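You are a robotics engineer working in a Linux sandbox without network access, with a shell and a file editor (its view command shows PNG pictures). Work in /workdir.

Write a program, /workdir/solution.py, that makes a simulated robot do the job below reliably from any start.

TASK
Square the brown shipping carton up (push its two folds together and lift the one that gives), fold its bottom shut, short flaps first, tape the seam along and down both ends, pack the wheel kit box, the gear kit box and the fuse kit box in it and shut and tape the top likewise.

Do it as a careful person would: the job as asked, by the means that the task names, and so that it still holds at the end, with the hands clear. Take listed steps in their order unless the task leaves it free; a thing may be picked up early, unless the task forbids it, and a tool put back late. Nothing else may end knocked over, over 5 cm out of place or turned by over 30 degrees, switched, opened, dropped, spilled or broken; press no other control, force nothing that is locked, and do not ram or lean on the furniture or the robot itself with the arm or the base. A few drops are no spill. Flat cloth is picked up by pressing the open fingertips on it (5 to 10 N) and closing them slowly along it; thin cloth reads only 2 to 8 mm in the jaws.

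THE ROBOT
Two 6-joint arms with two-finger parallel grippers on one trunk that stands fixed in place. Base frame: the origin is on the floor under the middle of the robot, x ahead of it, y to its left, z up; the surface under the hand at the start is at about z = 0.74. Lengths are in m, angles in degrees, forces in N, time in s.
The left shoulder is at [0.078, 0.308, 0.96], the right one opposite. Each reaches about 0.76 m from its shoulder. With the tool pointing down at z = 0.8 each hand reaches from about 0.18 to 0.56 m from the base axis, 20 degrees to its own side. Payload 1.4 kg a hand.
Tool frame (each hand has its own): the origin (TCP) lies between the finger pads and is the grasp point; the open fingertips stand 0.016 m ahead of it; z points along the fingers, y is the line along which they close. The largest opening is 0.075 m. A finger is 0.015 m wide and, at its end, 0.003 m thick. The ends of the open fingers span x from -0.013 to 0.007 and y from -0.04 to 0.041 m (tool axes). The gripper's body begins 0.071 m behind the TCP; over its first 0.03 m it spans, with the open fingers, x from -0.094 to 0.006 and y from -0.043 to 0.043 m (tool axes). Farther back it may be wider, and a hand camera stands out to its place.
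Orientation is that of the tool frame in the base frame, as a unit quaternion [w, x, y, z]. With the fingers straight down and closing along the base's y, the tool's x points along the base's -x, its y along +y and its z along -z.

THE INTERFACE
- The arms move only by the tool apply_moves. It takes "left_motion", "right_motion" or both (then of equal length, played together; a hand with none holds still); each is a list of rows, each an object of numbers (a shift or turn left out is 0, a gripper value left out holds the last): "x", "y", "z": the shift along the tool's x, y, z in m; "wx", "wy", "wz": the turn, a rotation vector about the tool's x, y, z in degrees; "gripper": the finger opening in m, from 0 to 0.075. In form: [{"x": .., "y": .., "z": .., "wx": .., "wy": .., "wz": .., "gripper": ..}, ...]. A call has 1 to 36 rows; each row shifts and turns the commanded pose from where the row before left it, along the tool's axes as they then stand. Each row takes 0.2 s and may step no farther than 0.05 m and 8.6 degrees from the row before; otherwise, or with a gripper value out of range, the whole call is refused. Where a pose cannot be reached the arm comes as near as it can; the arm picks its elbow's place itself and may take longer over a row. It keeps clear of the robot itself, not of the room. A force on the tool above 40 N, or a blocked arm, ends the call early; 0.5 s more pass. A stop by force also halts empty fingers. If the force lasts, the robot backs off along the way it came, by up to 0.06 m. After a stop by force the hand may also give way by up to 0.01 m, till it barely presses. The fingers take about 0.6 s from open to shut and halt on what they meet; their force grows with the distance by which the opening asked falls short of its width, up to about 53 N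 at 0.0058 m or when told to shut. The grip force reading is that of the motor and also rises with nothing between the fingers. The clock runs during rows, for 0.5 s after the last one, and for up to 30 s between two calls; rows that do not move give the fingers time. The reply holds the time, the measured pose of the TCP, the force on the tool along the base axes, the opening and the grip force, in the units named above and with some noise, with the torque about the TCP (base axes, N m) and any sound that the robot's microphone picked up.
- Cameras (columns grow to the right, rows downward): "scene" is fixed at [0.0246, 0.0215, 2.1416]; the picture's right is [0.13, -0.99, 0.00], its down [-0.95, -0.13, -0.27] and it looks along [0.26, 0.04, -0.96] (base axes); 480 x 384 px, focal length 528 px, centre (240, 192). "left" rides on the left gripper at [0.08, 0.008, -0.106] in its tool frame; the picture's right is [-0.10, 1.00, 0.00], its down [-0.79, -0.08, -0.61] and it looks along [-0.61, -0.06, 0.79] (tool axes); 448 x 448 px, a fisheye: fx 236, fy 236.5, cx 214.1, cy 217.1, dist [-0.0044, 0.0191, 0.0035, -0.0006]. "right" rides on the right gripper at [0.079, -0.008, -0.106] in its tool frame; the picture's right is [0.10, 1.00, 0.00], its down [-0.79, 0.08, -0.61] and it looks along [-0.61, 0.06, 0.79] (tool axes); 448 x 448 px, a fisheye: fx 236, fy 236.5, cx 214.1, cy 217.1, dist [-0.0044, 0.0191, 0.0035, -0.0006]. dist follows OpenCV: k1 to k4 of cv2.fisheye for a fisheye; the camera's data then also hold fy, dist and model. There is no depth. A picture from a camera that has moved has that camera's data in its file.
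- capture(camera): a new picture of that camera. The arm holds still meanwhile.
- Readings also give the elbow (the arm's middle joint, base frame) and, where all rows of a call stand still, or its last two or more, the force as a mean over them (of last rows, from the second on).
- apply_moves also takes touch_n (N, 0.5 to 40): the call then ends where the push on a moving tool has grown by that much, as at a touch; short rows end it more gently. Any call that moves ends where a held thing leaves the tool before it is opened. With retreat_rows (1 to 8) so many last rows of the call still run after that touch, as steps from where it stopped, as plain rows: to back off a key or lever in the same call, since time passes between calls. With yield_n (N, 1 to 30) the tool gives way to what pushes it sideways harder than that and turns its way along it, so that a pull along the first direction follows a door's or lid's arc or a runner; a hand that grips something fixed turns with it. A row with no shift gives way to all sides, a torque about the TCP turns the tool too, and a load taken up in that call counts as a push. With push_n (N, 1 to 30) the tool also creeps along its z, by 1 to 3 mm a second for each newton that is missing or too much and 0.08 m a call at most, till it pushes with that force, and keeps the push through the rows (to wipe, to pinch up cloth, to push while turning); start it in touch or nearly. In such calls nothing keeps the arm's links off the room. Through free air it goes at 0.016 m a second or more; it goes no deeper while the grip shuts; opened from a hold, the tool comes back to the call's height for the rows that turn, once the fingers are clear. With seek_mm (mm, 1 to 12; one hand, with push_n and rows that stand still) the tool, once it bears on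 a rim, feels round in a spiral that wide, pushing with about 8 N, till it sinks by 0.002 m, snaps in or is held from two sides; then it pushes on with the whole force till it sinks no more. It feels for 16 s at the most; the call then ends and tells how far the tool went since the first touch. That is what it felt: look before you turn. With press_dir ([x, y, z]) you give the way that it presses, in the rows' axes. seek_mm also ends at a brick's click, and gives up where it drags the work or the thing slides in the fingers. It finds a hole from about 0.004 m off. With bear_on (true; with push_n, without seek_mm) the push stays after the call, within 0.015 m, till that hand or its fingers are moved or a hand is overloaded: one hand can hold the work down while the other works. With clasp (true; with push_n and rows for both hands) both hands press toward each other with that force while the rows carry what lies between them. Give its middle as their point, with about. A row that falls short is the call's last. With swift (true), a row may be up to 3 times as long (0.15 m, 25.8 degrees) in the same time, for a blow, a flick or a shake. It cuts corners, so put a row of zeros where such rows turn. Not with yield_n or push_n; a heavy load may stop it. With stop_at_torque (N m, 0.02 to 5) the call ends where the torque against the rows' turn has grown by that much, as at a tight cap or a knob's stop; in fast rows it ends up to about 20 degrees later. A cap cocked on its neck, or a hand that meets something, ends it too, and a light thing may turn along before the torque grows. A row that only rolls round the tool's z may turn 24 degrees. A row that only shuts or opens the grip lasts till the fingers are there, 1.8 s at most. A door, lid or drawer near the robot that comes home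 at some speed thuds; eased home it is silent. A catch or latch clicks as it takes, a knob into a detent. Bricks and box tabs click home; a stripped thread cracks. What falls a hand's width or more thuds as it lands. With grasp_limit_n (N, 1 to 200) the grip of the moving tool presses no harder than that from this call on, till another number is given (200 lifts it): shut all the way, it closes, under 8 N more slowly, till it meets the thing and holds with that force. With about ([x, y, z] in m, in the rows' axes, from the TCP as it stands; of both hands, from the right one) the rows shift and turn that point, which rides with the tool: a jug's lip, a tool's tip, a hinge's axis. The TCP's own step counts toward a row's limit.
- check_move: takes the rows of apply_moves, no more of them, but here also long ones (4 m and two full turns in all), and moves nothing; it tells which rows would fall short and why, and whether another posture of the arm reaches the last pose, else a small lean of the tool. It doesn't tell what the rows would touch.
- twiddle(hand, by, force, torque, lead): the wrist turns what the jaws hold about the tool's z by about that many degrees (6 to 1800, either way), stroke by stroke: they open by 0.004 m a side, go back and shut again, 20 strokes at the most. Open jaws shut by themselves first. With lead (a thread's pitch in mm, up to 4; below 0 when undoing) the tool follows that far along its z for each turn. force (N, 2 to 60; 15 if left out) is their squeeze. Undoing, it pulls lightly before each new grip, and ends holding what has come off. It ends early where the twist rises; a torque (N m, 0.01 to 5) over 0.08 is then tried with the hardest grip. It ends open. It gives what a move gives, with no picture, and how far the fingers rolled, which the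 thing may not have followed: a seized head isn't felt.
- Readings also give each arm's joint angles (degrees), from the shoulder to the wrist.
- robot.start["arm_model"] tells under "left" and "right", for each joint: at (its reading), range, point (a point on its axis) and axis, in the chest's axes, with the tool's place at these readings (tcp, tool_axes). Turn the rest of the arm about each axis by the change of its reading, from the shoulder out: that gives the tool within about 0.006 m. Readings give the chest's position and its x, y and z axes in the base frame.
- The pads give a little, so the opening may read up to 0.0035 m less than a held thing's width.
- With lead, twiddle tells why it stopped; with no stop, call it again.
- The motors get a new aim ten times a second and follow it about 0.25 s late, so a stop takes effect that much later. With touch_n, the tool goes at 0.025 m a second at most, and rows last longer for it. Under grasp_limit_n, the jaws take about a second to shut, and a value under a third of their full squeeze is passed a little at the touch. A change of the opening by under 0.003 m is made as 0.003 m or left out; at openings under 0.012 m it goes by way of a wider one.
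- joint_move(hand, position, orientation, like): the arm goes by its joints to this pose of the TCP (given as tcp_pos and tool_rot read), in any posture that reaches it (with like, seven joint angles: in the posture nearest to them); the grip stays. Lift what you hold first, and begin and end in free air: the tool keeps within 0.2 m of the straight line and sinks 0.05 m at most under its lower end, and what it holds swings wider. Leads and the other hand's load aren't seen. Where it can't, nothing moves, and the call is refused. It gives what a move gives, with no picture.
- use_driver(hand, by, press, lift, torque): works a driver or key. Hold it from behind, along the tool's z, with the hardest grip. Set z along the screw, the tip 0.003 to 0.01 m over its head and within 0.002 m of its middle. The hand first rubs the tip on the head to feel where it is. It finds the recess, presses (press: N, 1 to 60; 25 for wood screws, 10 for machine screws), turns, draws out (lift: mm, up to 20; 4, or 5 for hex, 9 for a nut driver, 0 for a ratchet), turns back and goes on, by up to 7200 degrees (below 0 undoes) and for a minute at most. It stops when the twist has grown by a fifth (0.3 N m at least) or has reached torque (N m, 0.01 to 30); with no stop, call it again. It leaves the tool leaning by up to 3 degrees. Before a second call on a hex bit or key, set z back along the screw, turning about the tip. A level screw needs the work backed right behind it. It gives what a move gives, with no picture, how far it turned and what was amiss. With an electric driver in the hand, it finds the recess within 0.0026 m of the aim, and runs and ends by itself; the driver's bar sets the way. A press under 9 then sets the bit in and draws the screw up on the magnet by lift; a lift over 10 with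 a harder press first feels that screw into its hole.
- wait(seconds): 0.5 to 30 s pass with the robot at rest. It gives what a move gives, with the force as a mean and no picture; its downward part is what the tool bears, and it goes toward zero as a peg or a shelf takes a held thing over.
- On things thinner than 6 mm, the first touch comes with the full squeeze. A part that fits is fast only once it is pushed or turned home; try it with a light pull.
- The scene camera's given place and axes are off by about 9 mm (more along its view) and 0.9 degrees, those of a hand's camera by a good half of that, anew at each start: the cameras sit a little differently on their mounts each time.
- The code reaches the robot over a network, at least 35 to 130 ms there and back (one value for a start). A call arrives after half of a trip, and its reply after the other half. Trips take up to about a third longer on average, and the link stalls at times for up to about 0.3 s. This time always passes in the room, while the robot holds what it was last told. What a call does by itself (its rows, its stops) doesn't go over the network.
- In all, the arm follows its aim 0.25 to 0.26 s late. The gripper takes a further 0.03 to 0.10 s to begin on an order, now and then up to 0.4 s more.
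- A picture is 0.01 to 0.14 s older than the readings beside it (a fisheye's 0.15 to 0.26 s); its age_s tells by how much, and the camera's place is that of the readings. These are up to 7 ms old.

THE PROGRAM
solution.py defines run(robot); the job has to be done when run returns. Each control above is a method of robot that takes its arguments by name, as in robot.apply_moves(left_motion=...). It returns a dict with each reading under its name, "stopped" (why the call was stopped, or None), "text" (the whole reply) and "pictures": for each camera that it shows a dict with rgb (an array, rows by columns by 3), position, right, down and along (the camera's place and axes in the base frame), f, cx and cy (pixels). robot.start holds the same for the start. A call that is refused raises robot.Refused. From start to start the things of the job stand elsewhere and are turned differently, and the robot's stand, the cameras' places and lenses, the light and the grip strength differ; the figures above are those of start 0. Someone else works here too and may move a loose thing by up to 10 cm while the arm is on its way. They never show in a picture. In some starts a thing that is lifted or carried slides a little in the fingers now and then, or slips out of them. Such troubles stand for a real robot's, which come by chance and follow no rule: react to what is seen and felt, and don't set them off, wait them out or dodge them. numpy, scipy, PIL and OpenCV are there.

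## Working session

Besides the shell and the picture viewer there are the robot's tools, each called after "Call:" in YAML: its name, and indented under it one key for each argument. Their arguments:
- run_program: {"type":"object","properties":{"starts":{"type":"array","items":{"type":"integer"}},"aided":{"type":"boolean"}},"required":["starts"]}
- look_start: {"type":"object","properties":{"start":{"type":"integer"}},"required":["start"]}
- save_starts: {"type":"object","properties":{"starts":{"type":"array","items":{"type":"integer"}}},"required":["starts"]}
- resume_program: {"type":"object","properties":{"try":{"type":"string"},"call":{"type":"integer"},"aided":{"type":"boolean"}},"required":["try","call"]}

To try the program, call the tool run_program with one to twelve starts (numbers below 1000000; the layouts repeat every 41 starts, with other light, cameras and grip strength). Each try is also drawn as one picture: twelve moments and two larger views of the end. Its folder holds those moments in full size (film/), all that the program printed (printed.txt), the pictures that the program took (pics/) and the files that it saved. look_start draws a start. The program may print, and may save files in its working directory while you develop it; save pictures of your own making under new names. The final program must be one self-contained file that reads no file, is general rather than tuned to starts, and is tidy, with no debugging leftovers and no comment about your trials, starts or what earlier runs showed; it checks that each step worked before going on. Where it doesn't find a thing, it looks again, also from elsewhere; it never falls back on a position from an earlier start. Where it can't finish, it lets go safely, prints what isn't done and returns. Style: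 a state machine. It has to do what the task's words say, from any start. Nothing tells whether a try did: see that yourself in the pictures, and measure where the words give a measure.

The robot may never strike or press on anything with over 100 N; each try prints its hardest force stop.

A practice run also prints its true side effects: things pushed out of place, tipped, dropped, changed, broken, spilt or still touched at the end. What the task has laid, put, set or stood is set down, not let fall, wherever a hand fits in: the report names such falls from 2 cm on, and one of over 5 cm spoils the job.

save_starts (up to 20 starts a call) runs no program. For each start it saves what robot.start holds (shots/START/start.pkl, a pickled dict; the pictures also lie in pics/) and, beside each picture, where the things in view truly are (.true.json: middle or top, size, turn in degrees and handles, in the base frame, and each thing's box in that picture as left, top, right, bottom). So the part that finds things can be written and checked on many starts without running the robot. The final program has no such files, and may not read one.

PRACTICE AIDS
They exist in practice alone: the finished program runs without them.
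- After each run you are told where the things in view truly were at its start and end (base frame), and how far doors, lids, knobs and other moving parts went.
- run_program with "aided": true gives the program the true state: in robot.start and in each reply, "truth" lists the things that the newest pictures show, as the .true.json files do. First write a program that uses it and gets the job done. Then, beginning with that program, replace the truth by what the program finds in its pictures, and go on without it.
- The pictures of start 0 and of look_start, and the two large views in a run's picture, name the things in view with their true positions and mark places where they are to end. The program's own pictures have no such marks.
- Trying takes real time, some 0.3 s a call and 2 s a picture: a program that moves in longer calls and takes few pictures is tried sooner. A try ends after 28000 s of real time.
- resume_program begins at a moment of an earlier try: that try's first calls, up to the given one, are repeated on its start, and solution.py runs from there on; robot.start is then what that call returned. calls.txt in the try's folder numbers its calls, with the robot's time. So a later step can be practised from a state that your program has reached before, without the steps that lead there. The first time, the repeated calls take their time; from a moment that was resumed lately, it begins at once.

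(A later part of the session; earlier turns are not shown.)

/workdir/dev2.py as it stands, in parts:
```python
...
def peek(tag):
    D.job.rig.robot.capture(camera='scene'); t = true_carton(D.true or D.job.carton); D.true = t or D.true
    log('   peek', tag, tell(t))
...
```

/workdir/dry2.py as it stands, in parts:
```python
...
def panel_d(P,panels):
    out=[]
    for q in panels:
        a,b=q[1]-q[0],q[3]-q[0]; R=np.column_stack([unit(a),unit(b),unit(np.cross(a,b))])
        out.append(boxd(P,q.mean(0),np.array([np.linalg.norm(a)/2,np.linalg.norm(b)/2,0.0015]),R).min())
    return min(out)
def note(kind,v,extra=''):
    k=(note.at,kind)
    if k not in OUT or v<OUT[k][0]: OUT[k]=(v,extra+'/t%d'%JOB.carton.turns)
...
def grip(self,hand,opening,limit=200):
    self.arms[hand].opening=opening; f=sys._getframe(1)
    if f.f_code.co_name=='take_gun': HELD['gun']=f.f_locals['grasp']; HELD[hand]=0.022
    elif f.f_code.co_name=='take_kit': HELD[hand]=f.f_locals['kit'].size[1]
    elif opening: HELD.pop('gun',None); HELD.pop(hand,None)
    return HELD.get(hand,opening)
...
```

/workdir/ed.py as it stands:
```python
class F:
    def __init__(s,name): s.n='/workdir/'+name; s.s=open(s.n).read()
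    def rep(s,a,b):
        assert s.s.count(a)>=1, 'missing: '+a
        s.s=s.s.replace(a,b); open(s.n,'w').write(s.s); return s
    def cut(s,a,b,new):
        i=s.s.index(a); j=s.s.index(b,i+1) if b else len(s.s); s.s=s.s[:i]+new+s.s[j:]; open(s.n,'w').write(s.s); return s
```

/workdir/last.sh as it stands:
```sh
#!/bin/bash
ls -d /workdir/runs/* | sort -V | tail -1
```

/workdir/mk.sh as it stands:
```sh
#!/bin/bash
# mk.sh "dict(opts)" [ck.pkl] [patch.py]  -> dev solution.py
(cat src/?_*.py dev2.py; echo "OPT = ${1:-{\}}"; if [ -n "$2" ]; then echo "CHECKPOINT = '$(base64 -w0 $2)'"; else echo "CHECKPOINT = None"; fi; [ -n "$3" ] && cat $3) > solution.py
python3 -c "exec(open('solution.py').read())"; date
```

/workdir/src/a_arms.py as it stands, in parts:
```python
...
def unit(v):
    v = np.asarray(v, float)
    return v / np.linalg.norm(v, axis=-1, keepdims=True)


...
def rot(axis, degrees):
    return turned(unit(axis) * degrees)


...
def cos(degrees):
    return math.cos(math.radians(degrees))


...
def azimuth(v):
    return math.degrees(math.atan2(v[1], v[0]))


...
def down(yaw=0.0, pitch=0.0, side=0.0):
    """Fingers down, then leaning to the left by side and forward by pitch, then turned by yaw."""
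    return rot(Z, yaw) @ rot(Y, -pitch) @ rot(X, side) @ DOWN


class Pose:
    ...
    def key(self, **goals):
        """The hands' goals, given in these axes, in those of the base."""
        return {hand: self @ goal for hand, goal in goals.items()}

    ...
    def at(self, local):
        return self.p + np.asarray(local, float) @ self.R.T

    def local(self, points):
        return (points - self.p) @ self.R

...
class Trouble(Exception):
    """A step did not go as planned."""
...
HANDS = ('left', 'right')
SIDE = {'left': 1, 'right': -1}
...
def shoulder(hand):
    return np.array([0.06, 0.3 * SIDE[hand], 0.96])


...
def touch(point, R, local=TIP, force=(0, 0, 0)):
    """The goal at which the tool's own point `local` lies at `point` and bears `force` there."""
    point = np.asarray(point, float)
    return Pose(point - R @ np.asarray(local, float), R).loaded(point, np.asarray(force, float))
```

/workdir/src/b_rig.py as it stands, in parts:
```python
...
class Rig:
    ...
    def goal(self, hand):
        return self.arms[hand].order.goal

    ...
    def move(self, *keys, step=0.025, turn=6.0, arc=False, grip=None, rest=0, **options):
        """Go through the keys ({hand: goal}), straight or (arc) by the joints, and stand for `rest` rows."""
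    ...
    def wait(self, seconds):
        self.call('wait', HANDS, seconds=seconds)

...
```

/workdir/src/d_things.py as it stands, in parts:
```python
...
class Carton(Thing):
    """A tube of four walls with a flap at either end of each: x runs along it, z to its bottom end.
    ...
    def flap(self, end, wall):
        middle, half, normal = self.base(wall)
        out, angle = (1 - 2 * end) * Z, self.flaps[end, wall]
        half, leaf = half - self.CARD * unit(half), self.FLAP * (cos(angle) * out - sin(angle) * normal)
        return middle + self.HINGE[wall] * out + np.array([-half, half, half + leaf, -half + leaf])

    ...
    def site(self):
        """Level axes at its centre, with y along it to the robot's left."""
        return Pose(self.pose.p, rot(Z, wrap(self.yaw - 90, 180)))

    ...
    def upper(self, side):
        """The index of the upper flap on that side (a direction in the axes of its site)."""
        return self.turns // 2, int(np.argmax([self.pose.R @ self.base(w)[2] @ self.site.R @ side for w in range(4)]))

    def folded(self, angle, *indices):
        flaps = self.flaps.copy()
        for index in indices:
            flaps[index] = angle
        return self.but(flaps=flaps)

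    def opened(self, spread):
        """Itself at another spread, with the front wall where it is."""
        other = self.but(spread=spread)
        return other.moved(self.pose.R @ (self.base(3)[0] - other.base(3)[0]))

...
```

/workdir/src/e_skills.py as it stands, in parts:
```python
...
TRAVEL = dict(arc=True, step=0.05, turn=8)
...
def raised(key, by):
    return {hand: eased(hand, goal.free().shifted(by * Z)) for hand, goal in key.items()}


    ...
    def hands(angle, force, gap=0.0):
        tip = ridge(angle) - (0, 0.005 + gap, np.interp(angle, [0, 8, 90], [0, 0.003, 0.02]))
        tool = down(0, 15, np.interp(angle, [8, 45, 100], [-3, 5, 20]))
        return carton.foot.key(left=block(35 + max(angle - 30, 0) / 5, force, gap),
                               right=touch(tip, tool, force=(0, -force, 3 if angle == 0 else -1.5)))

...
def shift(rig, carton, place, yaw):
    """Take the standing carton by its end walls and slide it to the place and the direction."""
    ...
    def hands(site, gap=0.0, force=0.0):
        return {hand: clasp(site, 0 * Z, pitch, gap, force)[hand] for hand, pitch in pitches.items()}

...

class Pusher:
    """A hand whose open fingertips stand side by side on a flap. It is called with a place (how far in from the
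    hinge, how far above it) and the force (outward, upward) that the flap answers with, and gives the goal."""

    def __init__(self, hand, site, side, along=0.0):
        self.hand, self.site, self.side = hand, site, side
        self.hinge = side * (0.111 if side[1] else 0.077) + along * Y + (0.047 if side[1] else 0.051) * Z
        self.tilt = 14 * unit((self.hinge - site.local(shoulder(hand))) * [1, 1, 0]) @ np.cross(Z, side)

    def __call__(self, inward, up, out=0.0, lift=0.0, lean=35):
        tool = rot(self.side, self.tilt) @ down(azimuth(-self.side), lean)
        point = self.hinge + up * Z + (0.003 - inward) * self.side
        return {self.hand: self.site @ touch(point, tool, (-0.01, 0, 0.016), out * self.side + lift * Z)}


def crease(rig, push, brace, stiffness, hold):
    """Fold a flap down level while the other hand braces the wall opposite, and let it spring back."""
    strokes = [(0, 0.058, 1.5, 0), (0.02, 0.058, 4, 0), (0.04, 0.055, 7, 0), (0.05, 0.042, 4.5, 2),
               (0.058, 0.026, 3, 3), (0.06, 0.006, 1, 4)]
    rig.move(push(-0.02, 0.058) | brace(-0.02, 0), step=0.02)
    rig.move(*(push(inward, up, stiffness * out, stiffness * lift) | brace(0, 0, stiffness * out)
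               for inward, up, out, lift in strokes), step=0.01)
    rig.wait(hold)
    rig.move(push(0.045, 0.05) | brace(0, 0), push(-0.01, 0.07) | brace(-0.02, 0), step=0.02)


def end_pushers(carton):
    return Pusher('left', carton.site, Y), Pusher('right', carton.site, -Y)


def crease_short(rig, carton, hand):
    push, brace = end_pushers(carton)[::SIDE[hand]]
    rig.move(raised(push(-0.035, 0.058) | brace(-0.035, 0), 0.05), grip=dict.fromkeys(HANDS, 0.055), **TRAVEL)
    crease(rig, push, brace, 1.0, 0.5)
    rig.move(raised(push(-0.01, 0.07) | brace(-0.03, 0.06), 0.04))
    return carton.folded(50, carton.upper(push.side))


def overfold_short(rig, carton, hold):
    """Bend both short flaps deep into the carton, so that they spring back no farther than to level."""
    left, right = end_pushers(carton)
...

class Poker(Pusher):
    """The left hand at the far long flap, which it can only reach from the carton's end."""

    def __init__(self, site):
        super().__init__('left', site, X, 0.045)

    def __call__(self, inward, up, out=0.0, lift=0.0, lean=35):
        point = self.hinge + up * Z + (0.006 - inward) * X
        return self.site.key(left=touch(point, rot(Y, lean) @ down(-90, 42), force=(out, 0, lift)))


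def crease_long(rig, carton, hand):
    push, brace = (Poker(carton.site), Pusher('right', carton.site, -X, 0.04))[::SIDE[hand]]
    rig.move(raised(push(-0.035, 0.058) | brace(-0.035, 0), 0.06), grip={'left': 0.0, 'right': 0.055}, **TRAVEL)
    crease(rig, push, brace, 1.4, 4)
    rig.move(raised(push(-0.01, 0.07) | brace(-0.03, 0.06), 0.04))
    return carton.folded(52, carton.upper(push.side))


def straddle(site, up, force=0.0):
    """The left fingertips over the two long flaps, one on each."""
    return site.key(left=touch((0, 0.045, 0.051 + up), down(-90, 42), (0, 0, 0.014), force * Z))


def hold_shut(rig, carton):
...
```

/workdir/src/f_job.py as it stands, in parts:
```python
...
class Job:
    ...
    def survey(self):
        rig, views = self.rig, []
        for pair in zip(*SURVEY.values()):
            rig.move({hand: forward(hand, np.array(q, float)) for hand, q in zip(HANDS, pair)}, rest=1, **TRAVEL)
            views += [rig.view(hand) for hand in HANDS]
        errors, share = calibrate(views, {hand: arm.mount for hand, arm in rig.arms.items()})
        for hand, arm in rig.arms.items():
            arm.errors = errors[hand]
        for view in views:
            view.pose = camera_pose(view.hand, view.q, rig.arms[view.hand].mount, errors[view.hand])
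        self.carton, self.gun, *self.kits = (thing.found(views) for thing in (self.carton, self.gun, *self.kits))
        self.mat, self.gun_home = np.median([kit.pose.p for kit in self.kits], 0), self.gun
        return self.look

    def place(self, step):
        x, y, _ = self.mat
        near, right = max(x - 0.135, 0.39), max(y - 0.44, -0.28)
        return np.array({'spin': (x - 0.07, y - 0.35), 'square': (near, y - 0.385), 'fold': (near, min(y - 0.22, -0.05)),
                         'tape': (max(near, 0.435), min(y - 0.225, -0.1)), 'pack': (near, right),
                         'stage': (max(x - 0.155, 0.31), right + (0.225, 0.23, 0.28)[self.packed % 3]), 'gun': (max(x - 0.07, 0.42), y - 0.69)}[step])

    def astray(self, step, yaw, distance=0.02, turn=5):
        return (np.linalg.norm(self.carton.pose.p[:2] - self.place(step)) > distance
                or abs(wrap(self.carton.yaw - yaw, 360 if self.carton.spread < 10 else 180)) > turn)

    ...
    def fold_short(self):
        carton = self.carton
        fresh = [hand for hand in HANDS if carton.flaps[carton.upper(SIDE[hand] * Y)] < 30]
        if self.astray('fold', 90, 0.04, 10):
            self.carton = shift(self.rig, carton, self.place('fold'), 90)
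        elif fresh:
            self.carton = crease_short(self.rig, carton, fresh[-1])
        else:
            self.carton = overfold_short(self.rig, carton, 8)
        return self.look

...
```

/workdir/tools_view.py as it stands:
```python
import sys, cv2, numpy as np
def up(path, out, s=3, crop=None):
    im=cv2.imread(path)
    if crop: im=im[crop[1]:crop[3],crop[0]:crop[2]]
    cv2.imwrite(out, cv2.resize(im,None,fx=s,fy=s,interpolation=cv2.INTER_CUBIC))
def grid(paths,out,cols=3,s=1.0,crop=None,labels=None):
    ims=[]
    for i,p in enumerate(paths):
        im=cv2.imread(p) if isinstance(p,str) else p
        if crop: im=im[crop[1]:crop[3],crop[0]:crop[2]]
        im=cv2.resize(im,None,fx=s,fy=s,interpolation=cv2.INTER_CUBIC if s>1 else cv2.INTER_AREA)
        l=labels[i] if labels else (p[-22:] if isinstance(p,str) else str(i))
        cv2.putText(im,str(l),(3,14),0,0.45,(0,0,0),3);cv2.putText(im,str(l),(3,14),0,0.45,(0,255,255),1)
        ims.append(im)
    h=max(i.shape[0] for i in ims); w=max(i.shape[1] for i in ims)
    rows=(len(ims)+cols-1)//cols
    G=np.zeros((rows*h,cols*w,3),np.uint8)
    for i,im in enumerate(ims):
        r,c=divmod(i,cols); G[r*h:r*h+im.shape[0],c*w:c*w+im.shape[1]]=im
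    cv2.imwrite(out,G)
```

```bash
cd /workdir; cat exp/e22.py | head -40; cat runs/025*/log.txt | head -40 | cut -c1-200; python3 -c "
from tools_view import *
import glob
p=['runs/047_start32/film/00_149s.png','runs/047_start32/film/01_157s.png','runs/047_start32/film/03_167s.png']
grid(p,'v/a.png',3,2.2,(150,70,400,270),None)"
```

```text
def run(robot):
    g = Rig(robot)
    r = g.cap('scene'); walls(r)
    def ends(r):
        c, u = boxframe(r); return Flap('left', c + 0.111 * u + 0.047 * Z, u), Flap('right', c - 0.111 * u + 0.047 * Z, -u)
    L, R = ends(r)
    g.go(left=(g.cmd['left'][0] + 0.08 * Z + 0.04 * Y, down(0, 15, -35)), right=(g.cmd['right'][0] + 0.08 * Z - 0.04 * Y, down(0, 15, 35)))
    g.go(left=L(-0.04, 0.03), right=R(-0.04, 0.062), lg=0.055, rg=0.055)
    L, R = ends(crease(g, R, L))
    L, R = ends(crease(g, L, R))
    both = lambda *a: dict(left=L(*a), right=R(*a))
    chain(g, [both(0.01, 0.075)], step=0.02)
    chain(g, [both(0.045, 0.045, 1, 1), both(0.058, 0.0, 0, 4), both(0.045, -0.04, -1, 4)], step=0.01)
    walls(g.cap('scene'))
    chain(g, [both(0.03, -0.06, -2, 4)], step=0.01)
    walls(g.cap('scene'))
    chain(g, [both(0.018, -0.065, -3, 4)], step=0.01)
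    walls(g.cap('scene'))
    chain(g, [both(0.045, -0.04), both(0.058, 0), both(0.045, 0.05), both(0.0, 0.1)], step=0.015)
    r = g.cap('scene'); walls(r); cstate(r)
       Bb=0.0 Bt=-0.0 Bw=89.0 C [0.331, -0.131, 0.866] y-87.0 t90 Fb=0.4 Ft=1.0 Lb=-0.0 Lt=1.0 Lw=91.0 Rb=-0.0 Rt=-0.0 Rw=91.0
       [0.331, -0.131, 0.866] back[0.485, -0.12, 0.866] left[0.402, -0.014, 0.866] right[0.414, -0.237, 0.866]
t66.4 l p[0.3957 0.0675 0.9764] e[-1.5 -1.2 6.5] er[-0.8 -0.2 -0.2] F[5.5 -2.3 2.8] T[-0.01, 0.11, 0.01] g0.0000/38 q[22, 14, 97, 41, 62, 24] 
t66.4 r p[0.4203 -0.3206 0.9705] e[-3.2 -2.2 -1.3] er[-1.3 0.4 -0.1] F[6.3 -2.4 2.9] T[-0.1, 0.08, -0.08] g0.0000/40 q[-17, 25, 82, 71, 54, -21] 
t70.3 l p[0.3995 0.0512 0.9510] e[1.9 4.9 0.9] er[0.0 -0.4 0.9] F[5.1 -2.6 2.0] T[-0.02, 0.12, -0.02] g0.0545/0 q[32, 12, 102, 36, 67, -52] 
t70.3 r p[0.4186 -0.3022 0.9823] e[2.7 -4.9 -0.1] er[-0.2 -1.1 -0.5] F[6.0 -2.8 2.0] T[0.05, -0.04, -0.07] g0.0551/0 q[-10, 13, 91, 74, 54, -106] 
t72.5 r p[0.4097 -0.2448 0.9827] e[-2.1 -5.6 -1.2] er[-1.3 -1.0 0.6] F[5.7 -2.1 1.6] T[0.08, -0.01, 0.03] g0.0551/0 q[-1, 9, 96, 68, 54, -96] 
       Bb=0.0 Bt=-0.0 Bw=89.5 C [0.332, -0.124, 0.867] y-86.0 t90 Fb=0.4 Ft=1.0 Lb=1.2 Lt=1.0 Lw=90.5 Rb=1.7 Rt=-0.0 Rw=90.5
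t73.6 r p[0.4111 -0.2362 0.9822] e[0.6 -11.0 -2.6] er[-2.4 -1.0 0.4] F[7.0 -4.6 2.3] T[0.06, 0.04, 0.1] g0.0551/0 q[1, 9, 96, 67, 55, -95] 
       Bb=0.0 Bt=-0.0 Bw=89.5 C [0.333, -0.121, 0.866] y-86.0 t90 Fb=0.4 Ft=1.0 Lb=4.3 Lt=1.0 Lw=90.5 Rb=5.5 Rt=-0.0 Rw=90.5
t74.7 r p[0.4129 -0.2288 0.9835] e[3.6 -17.6 -2.3] er[-3.6 -1.8 -0.1] F[6.6 -5.8 2.9] T[0.02, 0.06, 0.14] g0.0551/0 q[2, 9, 96, 65, 56, -93] 
       Bb=0.0 Bt=-0.0 Bw=89.7 C [0.333, -0.12, 0.866] y-86.0 t90 Fb=0.4 Ft=1.0 Lb=4.7 Lt=1.0 Lw=90.3 Rb=11.5 Rt=-0.0 Rw=90.3
t75.9 r p[0.4126 -0.2245 0.9841] e[4.4 -22.3 -2.8] er[-4.4 -2.0 -0.7] F[6.0 -5.6 3.9] T[-0.03, 0.07, 0.16] g0.0551/0 q[3, 9, 96, 65, 56, -92] 
       Bb=0.0 Bt=-0.0 Bw=89.7 C [0.333, -0.12, 0.866] y-86.0 t90 Fb=0.4 Ft=1.0 Lb=4.8 Lt=1.0 Lw=90.3 Rb=15.2 Rt=-0.0 Rw=90.3
t77.0 r p[0.4114 -0.2150 0.9861] e[4.2 -21.8 -1.9] er[-4.9 -2.4 -0.8] F[5.9 -6.2 4.3] T[-0.13, 0.1, 0.09] g0.0551/0 q[4, 8, 97, 64, 56, -91] 
       Bb=0.0 Bt=-0.0 Bw=89.7 C [0.333, -0.12, 0.866] y-86.0 t90 Fb=0.4 Ft=1.0 Lb=5.0 Lt=1.0 Lw=90.3 Rb=23.4 Rt=-0.0 Rw=90.3
t78.1 r p[0.4111 -0.2134 0.9856] e[5.3 -26.1 -4.0] er[-6.0 -2.4 -1.4] F[5.4 -6.1 2.4] T[-0.12, 0.04, 0.15] g0.0551/0 q[5, 8, 97, 64, 56, -90] 
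       Bb=0.0 Bt=-0.0 Bw=89.7 C [0.333, -0.12, 0.866] y-86.0 t90 Fb=0.4 Ft=1.0 Lb=6.0 Lt=1.0 Lw=90.3 Rb=25.0 Rt=-0.0 Rw=90.3
t79.5 r p[0.4096 -0.2103 0.9851] e[5.2 -28.9 -6.1] er[-7.1 -2.5 -1.6] F[4.9 -5.3 2.7] T[-0.23, -0.01, 0.12] g0.0551/0 q[5, 8, 97, 64, 56, -90] 
       Bb=0.0 Bt=-0.0 Bw=89.7 C [0.332, -0.124, 0.866] y-86.0 t90 Fb=0.4 Ft=1.0 Lb=6.6 Lt=1.0 Lw=90.3 Rb=30.9 Rt=-0.0 Rw=90.3
t81.2 r p[0.4083 -0.1988 0.9697] e[3.5 -5.2 7.7] er[-0.3 -3.0 0.4] F[6.0 -2.3 4.8] T[-0.04, 0.17, 0.06] g0.0551/0 q[6, 8, 101, 58, 54, -88] 
       Bb=0.0 Bt=-0.0 Bw=89.7 C [0.332, -0.125, 0.867] y-86.0 t90 Fb=0.4 Ft=1.0 Lb=5.4 Lt=1.0 Lw=90.3 Rb=49.5 Rt=-0.0 Rw=90.3
t82.5 r p[0.4077 -0.1905 0.9583] e[5.1 -1.5 15.7] er[0.8 -3.8 0.7] F[2.6 -2.5 6.4] T[0.01, 0.17, 0.07] g0.0551/0 q[8, 8, 104, 54, 54, -86] 
       Bb=0.0 Bt=-0.0 Bw=89.7 C [0.332, -0.124, 0.866] y-86.0 t90 Fb=0.4 Ft=1.0 Lb=4.8 Lt=1.0 Lw=90.3 Rb=64.4 Rt=-0.0 Rw=90.3
t83.8 r p[0.4076 -0.1897 0.9456] e[7.0 4.7 22.4] er[2.3 -4.7 1.2] F[0.0 0.4 6.6] T[-0.04, 0.19, -0.04] g0.0551/0 q[8, 8, 107, 51, 54, -86] 
       Bb=0.0 Bt=-0.0 Bw=89.7 C [0.332, -0.125, 0.867] y-86.0 t90 Fb=0.4 Ft=1.0 Lb=3.1 Lt=1.0 Lw=90.3 Rb=80.4 Rt=-0.0 Rw=90.3
t85.2 r p[0.4068 -0.1952 0.9270] e[5.6 7.4 20.5] er[2.5 -4.5 1.6] F[-0.4 1.8 6.6] T[0.05, 0.18, 0.01] g0.0551/0 q[8, 9, 110, 47, 56, -86] 
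       Bb=0.0 Bt=-0.0 Bw=89.7 C [0.332, -0.126, 0.867] y-86.0 t90 Fb=0.4 Ft=1.0 Lb=2.1 Lt=1.0 Lw=90.3 Rb=104.0 Rt=-0.0 Rw=90.3
t86.3 r p[0.4040 -0.2020 0.9062] e[3.0 5.5 14.4] er[1.4 -3.1 0.9] F[0.0 1.8 2.7] T[0.09, 0.11, -0.06] g0.0551/0 q[7, 10, 112, 45, 56, -86] 
       Bb=0.0 Bt=0.0 Bw=92.7 C [0.329, -0.171, 0.866] y-86.0 t90 Fb=-0.4 Ft=1.0 Lb=1.4 Lt=1.0 Lw=87.3 Rb=107.4 Rt=-0.0 Rw=87.3
t87.5 r p[0.4036 -0.2090 0.8907] e[2.6 3.4 13.6] er[0.6 -2.6 0.7] F[0.4 0.4 4.4] T[0.04, 0.15, -0.03] g0.0551/0 q[6, 12, 114, 43, 57, -87] 
       Bb=0.0 Bt=0.0 Bw=92.7 C [0.329, -0.171, 0.866] y-86.0 t90 Fb=-0.4 Ft=1.0 Lb=1.4 Lt=1.0 Lw=87.3 Rb=118.3 Rt=-0.0 Rw=87.3
t88.6 r p[0.4039 -0.2195 0.8798] e[2.5 2.6 12.3] er[0.3 -2.4 0.5] F[-0.7 1.9 4.7] T[-0.03, 0.17, -0.06] g0.0551/0 q[4, 13, 115, 42, 57, -89] 
       Bb=0.0 Bt=0.0 Bw=92.7 C [0.329, -0.175, 0.866] y-86.0 t90 Fb=-0.4 Ft=1.0 Lb=1.4 Lt=1.0 Lw=87.3 Rb=127.5 Rt=-0.0 Rw=87.3
t89.7 r p[0.4043 -0.2299 0.8702] e[2.4 2.0 12.4] er[-0.1 -2.2 0.5] F[-0.2 2.1 4.7] T[-0.04, 0.18, -0.08] g0.0551/0 q[3, 14, 116, 41, 57, -91] 
       Bb=0.0 Bt=0.1 Bw=92.7 C [0.329, -0.178, 0.866] y-86.0 t90 Fb=-0.4 Ft=1.0 Lb=1.4 Lt=1.0 Lw=87.3 Rb=136.9 Rt=-0.0 Rw=87.3
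t90.8 r p[0.4053 -0.2312 0.8611] e[3.6 0.7 13.1] er[-0.1 -2.4 0.5] F[-1.2 1.4 5.3] T[0.0, 0.16, -0.08] g0.0551/0 q[2, 15, 117, 39, 57, -91] 
       Bb=0.0 Bt=0.1 Bw=92.7 C [0.329, -0.178, 0.866] y-86.0 t90 Fb=-0.4 Ft=1.0 Lb=1.4 Lt=1.0 Lw=87.3 Rb=141.9 Rt=-0.0 Rw=87.3
t92.5 r p[0.4061 -0.2239 0.8717] e[-5.6 -6.5 -8.7] er[-1.1 -0.4 0.7] F[-1.7 -0.4 -2.1] T[-0.03, -0.06, 0.01] g0.0551/0 q[4, 14, 116, 40, 56, -90] 
       Bb=0.0 Bt=0.1 Bw=92.7 C [0.33, -0.183, 0.866] y-85.0 t90 Fb=-0.4 Ft=1.0 Lb=1.4 Lt=1.0 Lw=87.3 Rb=131.4 Rt=-0.0 Rw=87.3
```

View /workdir/v/a.png

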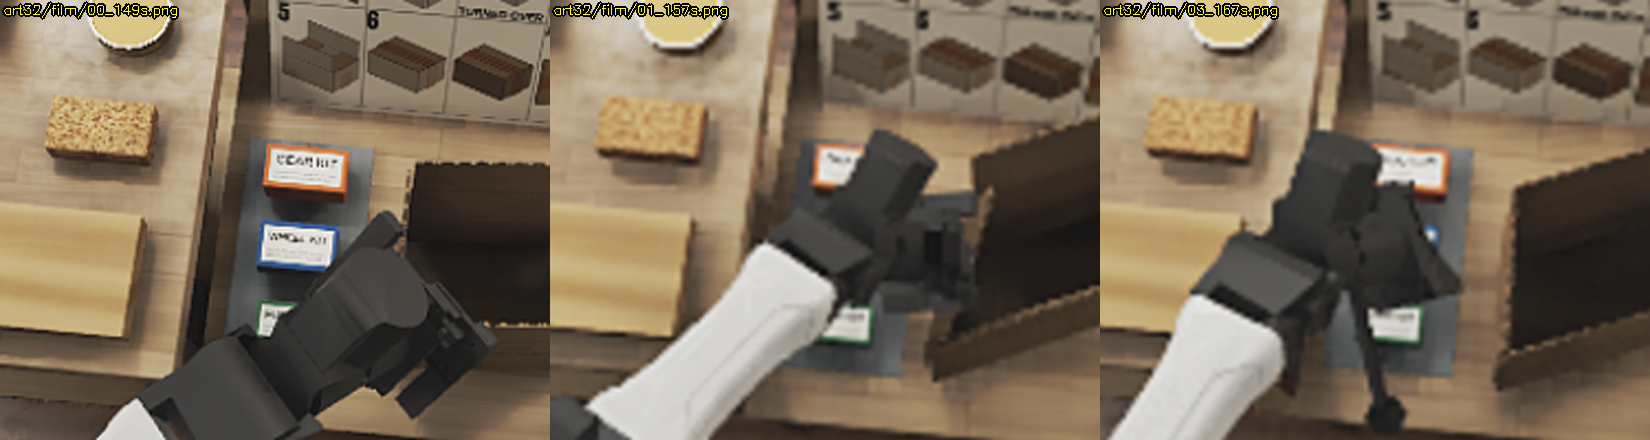

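```bash
cd /workdir; export OMP_NUM_THREADS=1
mkdir -p pt; cat > pt/p1.py <<'E'
def crease(rig, push, brace, stiffness, hold):
    strokes = [(0, 0.058, 1.5, 0), (0.01, 0.058, 2.7, 0), (0.02, 0.058, 4, 0), (0.03, 0.056, 5.5, 0), (0.04, 0.055, 7, 0), (0.045, 0.049, 5.7, 1), (0.05, 0.042, 4.5, 2)]
    rig.move(push(-0.02, 0.058) | brace(-0.02, 0), step=0.02); peek('')
    for inward, up, out, lift in strokes:
        rig.move(push(inward, up, out, lift) | brace(0, 0, out), step=0.01); peek('')
    raise Trouble('end')
E
./mk.sh "dict(truth='Carton')" runs/045_start32/ck_72.pkl pt/p1.py
```

```text
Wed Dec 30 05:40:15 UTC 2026
```

Call:
resume_program:
  try: "runs/045_start32"
  call: 72
  aided: true

```text
start 32: the program ran to its end; ended at 160 s after 17 calls; force stops 0; side effects: order carton left is still touched; order carton right bottom is still touched; order carton left bottom is still touched; order carton front bottom is still touched; picture: runs/048_start32/film.png
truly, at the start (base frame, m): brown shipping carton middle [0.425, -0.16, 0.742], turned -90.0 degrees; wheel kit box middle [0.425, 0.185, 0.765], turned -90.0 degrees; brown shipping carton inside top [0.38, -0.16, 0.818], turned -90.0 degrees; gear kit box middle [0.517, 0.185, 0.768], turned -90.0 degrees; fuse kit box middle [0.337, 0.185, 0.762], turned -90.0 degrees; oak board middle [0.35, 0.44, 0.865], turned -90.0 degrees; battery lead middle [0.444, 0.623, 0.854], turned -90.0 degrees; brown shipping carton back wall middle [0.425, -0.31, 0.751], turned to 178.0 degrees (shut 90.0, open 0.0); battery lead middle [0.48, 0.623, 0.854], turned -90.0 degrees; brown shipping carton back bottom flap middle [0.336, -0.31, 0.751], turned to 0.0 degrees (shut 90.0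, open 0.0); sanding block middle [0.51, 0.4, 0.865], turned -90.0 degrees; brown shipping carton back top flap middle [0.514, -0.31, 0.751], turned to 0.0 degrees (shut 90.0, open 0.0); brown shipping carton front bottom flap middle [0.336, -0.16, 0.742], turned to 0.0 degrees (shut 90.0, open 0.0); brown shipping carton left wall middle [0.425, -0.125, 0.748], turned to 2.0 degrees (shut 90.0, open 0.0); brown shipping carton left bottom flap middle [0.34, -0.125, 0.748], turned to 0.0 degrees (shut 90.0, open 0.0); brown shipping carton front top flap middle [0.514, -0.16, 0.742], turned to 0.0 degrees (shut 90.0, open 0.0)
truly, at the end (base frame, m): brown shipping carton middle [0.323, -0.048, 0.866], turned -77.0 degrees; wheel kit box middle [0.425, 0.185, 0.765], turned -90.0 degrees; brown shipping carton inside top [0.398, -0.031, 0.911], turned -77.0 degrees; gear kit box middle [0.517, 0.185, 0.768], turned -90.0 degrees; fuse kit box middle [0.337, 0.185, 0.762], turned -90.0 degrees; brown shipping carton left bottom flap middle [0.376, 0.058, 0.951], turned to 9.4 degrees (shut 90.0, open 0.0); brown shipping carton right bottom flap middle [0.423, -0.127, 0.94], turned to 45.0 degrees (shut 90.0, open 0.0); brown shipping carton left wall middle [0.375, 0.064, 0.866], turned to 79.5 degrees (shut 90.0, open 0.0); brown shipping carton front bottom flap middle [0.32, -0.049, 0.955], turned to -4.3 degrees (shut 90.0, open 0.0); brown shipping carton right wall middle [0.424, -0.154, 0.866], turned to 79.5 degrees (shut 90.0, open 0.0); brown shipping carton back bottom flap middle [0.481, -0.04, 0.955], turned to -7.5 degrees (shut 90.0, open 0.0); brown shipping carton left top flap middle [0.375, 0.064, 0.782], turned to -0.0 degrees (shut 90.0, open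 0.0); brown shipping carton back wall middle [0.477, -0.041, 0.866], turned to 100.5 degrees (shut 90.0, open 0.0); brown shipping carton right top flap middle [0.424, -0.154, 0.782], turned to 0.0 degrees (shut 90.0, open 0.0); brown shipping carton front top flap middle [0.323, -0.048, 0.778], turned to 0.4 degrees (shut 90.0, open 0.0); order board middle [0.425, 0.185, 0.744], turned -90.0 degrees
truly, parts that move: brown shipping carton back wall turns from 90 (shut) to 0 (open) degrees: 178 at the start, 94.4 to 178 on the way, 100.5 at the end; brown shipping carton back bottom flap turns from 90 (shut) to 0 (open) degrees: 0 at the start, -7.5 to 0 on the way, -7.5 at the end; brown shipping carton back top flap turns from 90 (shut) to 0 (open) degrees: 0 at the start, 0 to 0.7 on the way, 0.7 at the end; brown shipping carton front bottom flap turns from 90 (shut) to 0 (open) degrees: 0 at the start, -4.3 to 0 on the way, -4.3 at the end; brown shipping carton left wall turns from 90 (shut) to 0 (open) degrees: 2 at the start, 2 to 85.6 on the way, 79.5 at the end; brown shipping carton left bottom flap turns from 90 (shut) to 0 (open) degrees: 0 at the start, 0 to 10.5 on the way, 9.4 at the end; brown shipping carton front top flap turns from 90 (shut) to 0 (open) degrees: 0 at the start, 0 to 0.7 on the way, 0.4 at the end; brown shipping carton right bottom flap turns from 90 (shut) to 0 (open) degrees: -0 at the start, -0 to 45 on the way, 45 at the end
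```

```bash
cd /workdir; cat $(./last.sh)/log.txt | cut -c5-190 | sed 's/crease:[0-9]* //'
```

```text
old_short #72 t149
#73 crease_short:2 r p[0.393 -0.204 1.012] e[0 0 -1] er[0 1 -1] F[-5 2 -4] ff[0 0 0] g55
#73 crease_short:2 l p[0.374 0.115 0.953] e[2 4 -2] er[0 1 2] F[0 0 3] ff[0 0 0] g55
#74 r p[0.391 -0.190 0.962] e[-2 -1 -1] er[0 1 0] F[5 -1 2] ff[0 0 0] g55
#74 l p[0.370 0.098 0.903] e[-3 2 -2] er[1 1 0] F[0 1 3] ff[0 0 0] g55
eek  [0.381 -0.046 0.862] y94 t1 sp85 --
#76 r p[0.392 -0.166 0.963] e[1 2 0] er[0 0 0] F[5 -2 2] ff[0 -1 0] g55
#76 l p[0.374 0.073 0.907] e[0 -3 2] er[0 0 -1] F[-6 5 -1] ff[0 1 0] g55
eek  [0.390 -0.048 0.862] y100 t1 sp86 [6 0 4 0]-
#78 r p[0.393 -0.157 0.964] e[2 2 1] er[1 0 0] F[7 -5 2] ff[0 -3 0] g55
#78 l p[0.375 0.072 0.907] e[1 -3 2] er[0 0 0] F[-4 5 -1] ff[0 3 0] g55
eek  [0.393 -0.045 0.862] y102 t1 sp84 [9 0 11 0]-
#80 r p[0.391 -0.145 0.965] e[1 4 2] er[1 0 1] F[1 -4 2] ff[0 -4 0] g55
#80 l p[0.375 0.073 0.907] e[0 -3 2] er[0 0 0] F[-4 8 -2] ff[0 4 0] g55
eek  [0.393 -0.045 0.862] y102 t1 sp83 [9 0 23 0]-
#82 r p[0.392 -0.137 0.965] e[3 2 4] er[1 -1 1] F[2 -8 4] ff[0 -5 0] g55
#82 l p[0.374 0.073 0.906] e[0 -2 2] er[0 0 0] F[-4 6 -1] ff[0 5 0] g55
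eek  [0.393 -0.047 0.864] y102 t1 sp80 [10 -3 29 0]-
#84 r p[0.390 -0.125 0.963] e[2 3 3] er[1 -1 1] F[1 -10 4] ff[0 -7 0] g55
#84 l p[0.374 0.073 0.906] e[0 -3 2] er[0 0 0] F[-3 9 -2] ff[0 7 0] g55
eek  [0.393 -0.048 0.863] y102 t1 sp80 [10 -5 40 0]-
#86 r p[0.391 -0.121 0.963] e[3 2 9] er[1 -1 1] F[3 -8 8] ff[0 -6 1] g55
#86 l p[0.373 0.069 0.908] e[-1 -7 3] er[-1 0 -1] F[-1 5 0] ff[0 6 0] g55
eek  [0.393 -0.048 0.862] y102 t1 sp80 [9 -6 42 -2]-
#88 r p[0.391 -0.117 0.960] e[4 2 13] er[1 -1 0] F[1 -9 11] ff[0 -4 2] g55
#88 l p[0.373 0.068 0.908] e[-1 -7 3] er[-1 0 -1] F[1 2 1] ff[0 4 0] g55
eek  [0.394 -0.048 0.862] y102 t1 sp80 [9 -8 45 -4]-
('state', 1361), ('fold_short', 1179), ('crease_short', 893), ('crease', 1385)] Trouble('end')
nd #89 t160
```

```bash
cd /workdir; export OMP_NUM_THREADS=1; python3 - <<'E'
from ed import F
f=F('src/e_skills.py')
f.cut("class Pusher:", "class Poker", '''class Pusher:
    """A hand whose open fingertips stand side by side on a flap. It is called with a place (how far in from the
    hinge, how far above it) and the force (outward, upward) that the flap answers with, and gives the goal."""

    def __init__(self, hand, site, side, along=0.0):
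        self.hand, self.site, self.side = hand, site, side
        self.hinge = side * (0.111 if side[1] else 0.077) + along * Y + (0.047 if side[1] else 0.051) * Z
        self.tilt = 14 * unit((self.hinge - site.local(shoulder(hand))) * [1, 1, 0]) @ np.cross(Z, side)

    def __call__(self, inward, up, out=0.0, lift=0.0, lean=35):
        tool = rot(self.side, self.tilt) @ down(azimuth(-self.side), lean)
        point = self.hinge + up * Z + (0.003 - inward) * self.side
        point[0] += abs(self.side[1]) * np.interp(up, [-0.03, 0.03], [0.008, -0.01])
        return {self.hand: self.site @ touch(point, tool, (-0.01, 0, 0.016), out * self.side + lift * Z)}


CREASE = [(0, 0.058, 1.5, 0), (0.02, 0.058, 4, 0), (0.04, 0.055, 7, 0), (0.05, 0.042, 4.5, 2), (0.058, 0.026, 3, 3),
          (0.06, 0.006, 1, 4)]
OVERFOLD = [(0.048, -0.035, -1, 4, 27), (0.03, -0.045, -3, 3, 20), (0.018, -0.045, -5, 2, 20)]


def fold_short(rig, carton, hand, hold):
    """Bend a short flap deep into the carton, so that it springs back no farther than to level.

    The other hand pinches the near long flap: squeezed from end to end, the open tube would collapse.
    """
    side, other, after = SIDE[hand], HANDS[hand == 'left'], carton.opened(90)
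    push, clear = Pusher(hand, after.site, side * Y), 0.03 + Carton.WIDTH * abs(cos(carton.spread))

    def pinch(out=0.0):
        return after.site.key(**{other: touch((-0.077, -0.05 * side, 0.098), down(90 * side, 40), force=-out * side * Y)})

    rig.move(raised(push(-clear, 0.058) | pinch(), 0.06), grip={hand: 0.075, other: 0.04}, **TRAVEL)
    rig.move(push(-clear, 0.058) | pinch(), step=0.015, rest=1)
    rig.grip(other, 0.0, 30)
    rig.move(*(push(*stroke) | pinch(stroke[2]) for stroke in CREASE + OVERFOLD), step=0.01)
    rig.wait(hold)
    rig.move(*(key | pinch() for key in (push(0.045, -0.035, lean=27), push(0.058, 0), push(0.045, 0.05))), step=0.015)
    rig.grip(other, 0.04)
    rig.move(push(0.01, 0.12) | raised(pinch(), 0.06))
    return after.folded(90, after.upper(push.side))


''')
f.cut("def crease_long", "def straddle", '''def crease_long(rig, carton, hand):
    """Fold a long flap down level while the other hand braces the wall opposite, and let it spring back halfway."""
    push, brace = (Poker(carton.site), Pusher('right', carton.site, -X, 0.04))[::SIDE[hand]]
    rig.move(raised(push(-0.035, 0.058) | brace(-0.035, 0), 0.06), grip={'left': 0.0, 'right': 0.055}, **TRAVEL)
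    rig.move(push(-0.02, 0.058) | brace(-0.02, 0), step=0.02)
    rig.move(*(push(inward, up, 1.4 * out, 1.4 * lift) | brace(0, 0, 1.4 * out) for inward, up, out, lift in CREASE), step=0.01)
    rig.wait(4)
    rig.move(push(0.045, 0.05) | brace(0, 0), push(-0.01, 0.07) | brace(-0.02, 0), step=0.02)
    rig.move(raised(push(-0.01, 0.07) | brace(-0.03, 0.06), 0.04))
    return carton.folded(52, carton.upper(push.side))


''')
F('src/f_job.py').cut("        fresh = [hand for hand in HANDS if carton.flaps[carton.upper(SIDE[hand] * Y)] < 30]", "        return self.look", '''        hands = [hand for hand in HANDS if carton.flaps[carton.upper(SIDE[hand] * Y)] < 83]
        if self.astray('fold', 90, 0.04, 10):
            self.carton = shift(self.rig, carton, self.place('fold'), 90)
        else:
            self.carton = fold_short(self.rig, carton, hands[-(carton.spread < 93)], 8)
''')
E
cat dry2.py | head -80; python3 dry2.py 32,6,19,2,28,0 'fold_short|crease_long'
```

```text
"""kinematic dry run of the job over layouts: reach and clearance per skill"""
import sys, pickle, glob, inspect, starts
for _f in sorted(glob.glob('src/?_*.py')): exec(compile(open(_f).read(),_f,'exec'))
exec(open('geo3.py').read().replace('0.043,z,0.004','0.040,z,0.003'))
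SK=('slide','prise','square','tumble','shift','crease_short','overfold_short','crease_long','hold_shut','turn_gun','take_gun','lay_gun','tape','hand_over','stow','look','find_gun','survey','pack')
class Stub:
    def __init__(s,n): s.start=pickle.load(open('shots/%d/start.pkl'%n,'rb'))
def where():
    f=sys._getframe(2)
    while f:
        if f.f_code.co_name in SK:
            name='%s:%d'%(f.f_code.co_name,f.f_lineno)
            if f.f_code.co_name=='look': return name+'<'+where.last
            where.last=f.f_code.co_name; return name
        f=f.f_back
def gun_pts(P):
    L=[(x,-0.017,0,0.016) for x in (-0.14,-0.11,-0.08,-0.05)]+[(0.036+0.04*cos(a),0.009+0.04*sin(a),z,0.015) for a in range(0,360,45) for z in (-0.012,0.012)]+[(0.14,-0.0505,z,0.012) for z in (-0.015,0.015)]+[(0.12,-0.025,z,0.01) for z in (-0.018,0.018)]
    L=np.array(L); return np.c_[P.at(L[:,:3]),L[:,3]]
def panel_d(P,panels):
    out=[]
    for q in panels:
        a,b=q[1]-q[0],q[3]-q[0]; R=np.column_stack([unit(a),unit(b),unit(np.cross(a,b))])
        out.append(boxd(P,q.mean(0),np.array([np.linalg.norm(a)/2,np.linalg.norm(b)/2,0.0015]),R).min())
    return min(out)
def note(kind,v,extra=''):
    k=(note.at,kind)
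    if k not in OUT or v<OUT[k][0]: OUT[k]=(v,extra+'/t%d'%JOB.carton.turns)
def orders(self,goals):
    out=[self.order]; note.at=where()
    for g in goals:
        q,m=inverse(self.hand,g); lim=np.minimum(q-JOINT_RANGE[:,0],JOINT_RANGE[:,1]-q)
        note('reach '+self.hand[0],m,'J%d'%(lim.argmin()+1) if lim.min()<=m+1e-9 else 'len'); out.append(Order(g,q,np.zeros(6),g))
    return out
def send(self,orders,options):
    note.at=where(); S=self.secs=getattr(self,'secs',0)+0.6+0.2*len(next(iter(orders.values())))
    free=sys._getframe(1).f_locals['arc'] or note.at.startswith(('stow','hand_over'))
    C=JOB.carton.pose.at(JOB.carton.panels())+0.004*Z
    for row in zip(*orders.values()):
        for h,o in zip(orders,row): self.arms[h].order=o
        P={h:arm_pts(h,inverse(h,a.order.goal)[0],a.opening if a.opening else HELD.get(h,0))+[0,0,0.004,0] for h,a in self.arms.items()}
        G=None
        if HELD.get('gun') is not None: G=gun_pts(self.goal('right')@HELD['gun'].inverse())+[0,0,0.004,0]
        for h in orders:
            obs=dict(OBS); 
            if JOB.packed==3 or (h=='left' and note.at.startswith(('hand_over','pack'))): obs.pop('kits')
            d,k=clear(P[h][[1,2,3,4,5,6,7,8,10,11,12,13,14,15,16,17]+list(range(18,len(P[h])))],obs); note('room '+h[0],1000*d,k)
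            if free: note('carton '+h[0],1000*panel_d(P[h],C))
            if G is None: note('gun '+h[0],1000*apart(P[h],gun_pts(JOB.gun.pose)+[0,0,0.004,0])) if 'gun' not in note.at else 0
        if G is not None:
            obs=dict(OBS); obs.pop('table')
            if JOB.packed==3: obs.pop('kits')
            d,k=clear(np.vstack([G,G[:3]]),obs); note('gunroom',1000*d,k); note('gunleft',1000*apart(G,P['left']))
            if free: note('guncarton',1000*panel_d(G,C))
        note('arms',1000*apart(P['left'],P['right']))
def grip(self,hand,opening,limit=200):
    self.arms[hand].opening=opening; f=sys._getframe(1)
    if f.f_code.co_name=='take_gun': HELD['gun']=f.f_locals['grasp']; HELD[hand]=0.022
    elif f.f_code.co_name=='take_kit': HELD[hand]=f.f_locals['kit'].size[1]
    elif opening: HELD.pop('gun',None); HELD.pop(hand,None)
    return HELD.get(hand,opening)
Arm.orders=orders; Rig.send=send; Rig.grip=grip; Rig.wait=lambda s,t:setattr(s,'secs',s.secs+t); Rig.view=lambda s,h:None
Thing.refined=Carton.refined=Kit.refined=Gun.refined=lambda s,*a,**k:s
def survey(self):
    for pair in zip(*SURVEY.values()): self.rig.move({hand: forward(hand, np.array(q, float)) for hand, q in zip(HANDS, pair)}, **TRAVEL)
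    self.mat,self.gun_home=np.r_[W,0],self.gun; return self.look
Job.survey=survey
LIM={'reach':2,'room':8,'carton':4,'gun':8,'gunroom':10,'gunleft':5,'guncarton':10,'arms':15}
def one(n):
    global OUT,JOB,OBS,HELD,W
    T=starts.things(n); W=T['wheel kit box']['centre'][:2]; OBS=room(W); OUT={}; HELD={}; JOB=Job(Stub(n))
    c=T['brown shipping carton back wall']; u=rot(Z,-90)@c['axis']; rnd=np.random.default_rng(n)
    JOB.carton=JOB.carton.moved((np.array(c['centre'])+0.075*u)*[1,1,0],azimuth(u)-90)
    g=T.get('red tape gun',dict(centre=[W[0]+rnd.uniform(0,0.08),W[1]-rnd.uniform(0.69,0.74),0],yaw=rnd.uniform(-5,25))); JOB.gun=JOB.gun.moved(np.array(g['centre'])*[1,1,0],g['yaw'])
    JOB.kits=[k.moved(np.array(T[k.name]['centre'])*[1,1,0],-90) for k in JOB.kits]
    state=JOB.survey; k=0
    try:
        while state and k<200: state=state(); k+=1
        if k==200: OUT[('loop','reach')]=(-99,'')
    except (Trouble,StopIteration) as e: OUT[(repr(e),'reach')]=(-99,'')
    return n,W,JOB.rig.secs,{k:v for k,v in OUT.items() if v[0]<LIM[k[1].split()[0]]}multiprocessing.pool.RemoteTraceback: 
"""
Traceback (most recent call last):
  File "/workdir/dry2.py", line 77, in one
    while state and k<200: state=state(); k+=1
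                                 ~~~~~^^
  File "src/f_job.py", line 120, in fold_short
    self.carton = fold_short(self.rig, carton, hands[-(carton.spread < 93)], 8)
                  ~~~~~~~~~~^^^^^^^^^^^^^^^^^^^^^^^^^^^^^^^^^^^^^^^^^^^^^^^^^^^
  File "src/e_skills.py", line 194, in fold_short
    rig.move(raised(push(-clear, 0.058) | pinch(), 0.06), grip={hand: 0.075, other: 0.04}, **TRAVEL)
    ~~~~~~~~^^^^^^^^^^^^^^^^^^^^^^^^^^^^^^^^^^^^^^^^^^^^^^^^^^^^^^^^^^^^^^^^^^^^^^^^^^^^^^^^^^^^^^^^
  File "src/b_rig.py", line 109, in move
    self.send(dict(zip(plans, zip(*rows[first:first + size]))), options)
    ~~~~~~~~~^^^^^^^^^^^^^^^^^^^^^^^^^^^^^^^^^^^^^^^^^^^^^^^^^^^^^^^^^^^
  File "/workdir/dry2.py", line 48, in send
    if G is None: note('gun '+h[0],1000*apart(P[h],gun_pts(JOB.gun.pose)+[0,0,0.004,0])) if 'gun' not in note.at else 0
                                                                                            ^^^^^^^^^^^^^^^^^^^^
TypeError: argument of type 'NoneType' is not iterable
"""

The above exception was the direct cause of the following exception:

Traceback (most recent call last):
  File "/workdir/dry2.py", line 85, in <module>
    for n,W,t,bad in multiprocessing.Pool(2).imap(one,N):
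                     ~~~~~~~~~~~~~~~~~~~~~~~~~~~~^^^^^^^
TypeError: argument of type 'NoneType' is not iterable
```

```bash
cd /workdir; export OMP_NUM_THREADS=1; python3 - <<'E'
from ed import F
F('dry2.py').rep("'crease_short','overfold_short'","'fold_short'").rep("            if free: note('carton '+h[0],1000*panel_d(P[h],C))","            if free: note('carton '+h[0],1000*panel_d(P[h],C))\n            if note.at.startswith('fold_short') and self.arms[h].opening>0.07: note('carton long '+h[0],1000*panel_d(P[h],C[[1,3,5,7,9,11]]))")
E
python3 dry2.py 32,6,19,2,28,0 'fold_short|crease_long'; cat geo3.py
```

```text
secs 706.0000000000031 749.4000000000036
fold_short:197           carton long r n=6  s2:1/t1 s28:1/t1 s19:1/t1 s0:1/t3
fold_short:197           carton long l n=4  s19:3/t3 s6:3/t3 s32:3/t3 s0:3/t3
fold_short:199           carton long r n=4  s2:3/t3 s28:3/t3 s19:4/t1 s0:4/t1
"""clearance model on src/"""
def hand_pts(w):
    P=[]
    for s in (-1,1):
        P+=[(-0.003,s*(w/2+0.0015),0.012,0.003),(0.003,s*(w/2+0.012),-0.03,0.004),(-0.03,s*(w/2+0.012),-0.03,0.004)]
        P+=[(x,s*0.043,z,0.004) for x in (-0.09,-0.044,0.002) for z in (-0.075,-0.098)]
    P+=[(-0.044,0,-0.125,0.032),(-0.044,0,-0.167,0.042),(0.08,0,-0.112,0.02),(0.03,0,-0.112,0.01)]
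    return np.array(P)
def arm_pts(h,q,w=0.02):
    H=hand_pts(w); J,_,G=links(h,q)
    A=[np.r_[J[3],0.042]]+[np.r_[J[2]+(J[3]-J[2])*t,0.035] for t in (0,0.2,0.4,0.6,0.8)]+[np.r_[J[1]+(J[2]-J[1])*t,0.04] for t in (0,0.33,0.66)]
    return np.vstack([np.c_[G.at(H[:,:3]),H[:,3]],A])
def boxd(P,c,half,R=np.eye(3)):
    d=np.abs((P[:,:3]-c)@R)-half
    return np.linalg.norm(np.maximum(d,0),axis=1)+np.minimum(d.max(1),0)-P[:,3]
def B(x0,x1,y0,y1,z0,z1): return (np.array([x0+x1,y0+y1,z0+z1])/2,np.array([x1-x0,y1-y0,z1-z0])/2,np.eye(3))
def room(W,kits=True):
    x,y=W; Rl=rot(Z,3.4)@rot(Y,20)
    r=dict(table=B(x-0.2,x+0.5,y-0.875,y+0.1,0.6,0.74),kits=B(x-0.115,x+0.12,y-0.05,y+0.05,0.7,0.79),bench=B(x-0.2,x+0.5,y+0.14,y+0.8,0.6,0.85),board=B(x-0.14,x+0.12,y+0.155,y+0.36,0.6,0.88),heatgun=B(x+0.17,x+0.35,y+0.33,y+0.5,0.6,1.15),
      leaflet=(np.array([x+0.178,y-0.157,0.74])+Rl@np.array([0.02,0,0.14]),np.array([0.02,0.21,0.142]),Rl),slab=B(-0.3,0.16,-0.45,0.45,0.85,0.91),mast=B(-0.05,0.05,-0.05,0.05,0.9,1.6))
    if not kits: del r['kits']
    return r
def clear(P,obs):
    d={k:boxd(P[:-3] if k=='slab' else P,*v).min() for k,v in obs.items()}; k=min(d,key=d.get); return d[k],k
def apart(A,B): return (np.linalg.norm(A[:,None,:3]-B[None,:,:3],axis=2)-A[:,None,3]-B[None,:,3]).min()
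```

```bash
cd /workdir; export OMP_NUM_THREADS=1; sed -i 's/self.tilt = 14 \* unit/self.tilt = (7 if side[1] else 14) * unit/' src/e_skills.py; python3 dry2.py 32,6,19,2,28,0,8,14,23,39 'fold_short|crease_long'; ./mk.sh "dict(truth='Carton', stop='job.rig.robot.n>200 or job.taped', peek='fold_short:14\$|hold_shut:2|tape:(7|13|14)\$')" runs/045_start32/ck_72.pkl; grep -n "" src/e_skills.py | sed -n '/def fold_short/,+20p' | cut -c1-80 | tail -9
```

```text
secs 704.600000000003 748.8000000000035
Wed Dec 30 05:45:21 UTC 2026
195:    rig.move(push(-clear, 0.058) | pinch(), step=0.015, rest=1)
196:    rig.grip(other, 0.0, 30)
197:    rig.move(*(push(*stroke) | pinch(stroke[2]) for stroke in CREASE + OVERF
198:    rig.wait(hold)
199:    rig.move(*(key | pinch() for key in (push(0.045, -0.035, lean=27), push(
200:    rig.grip(other, 0.04)
201:    rig.move(push(0.01, 0.12) | raised(pinch(), 0.06))
202:    return after.folded(90, after.upper(push.side))
203:
```

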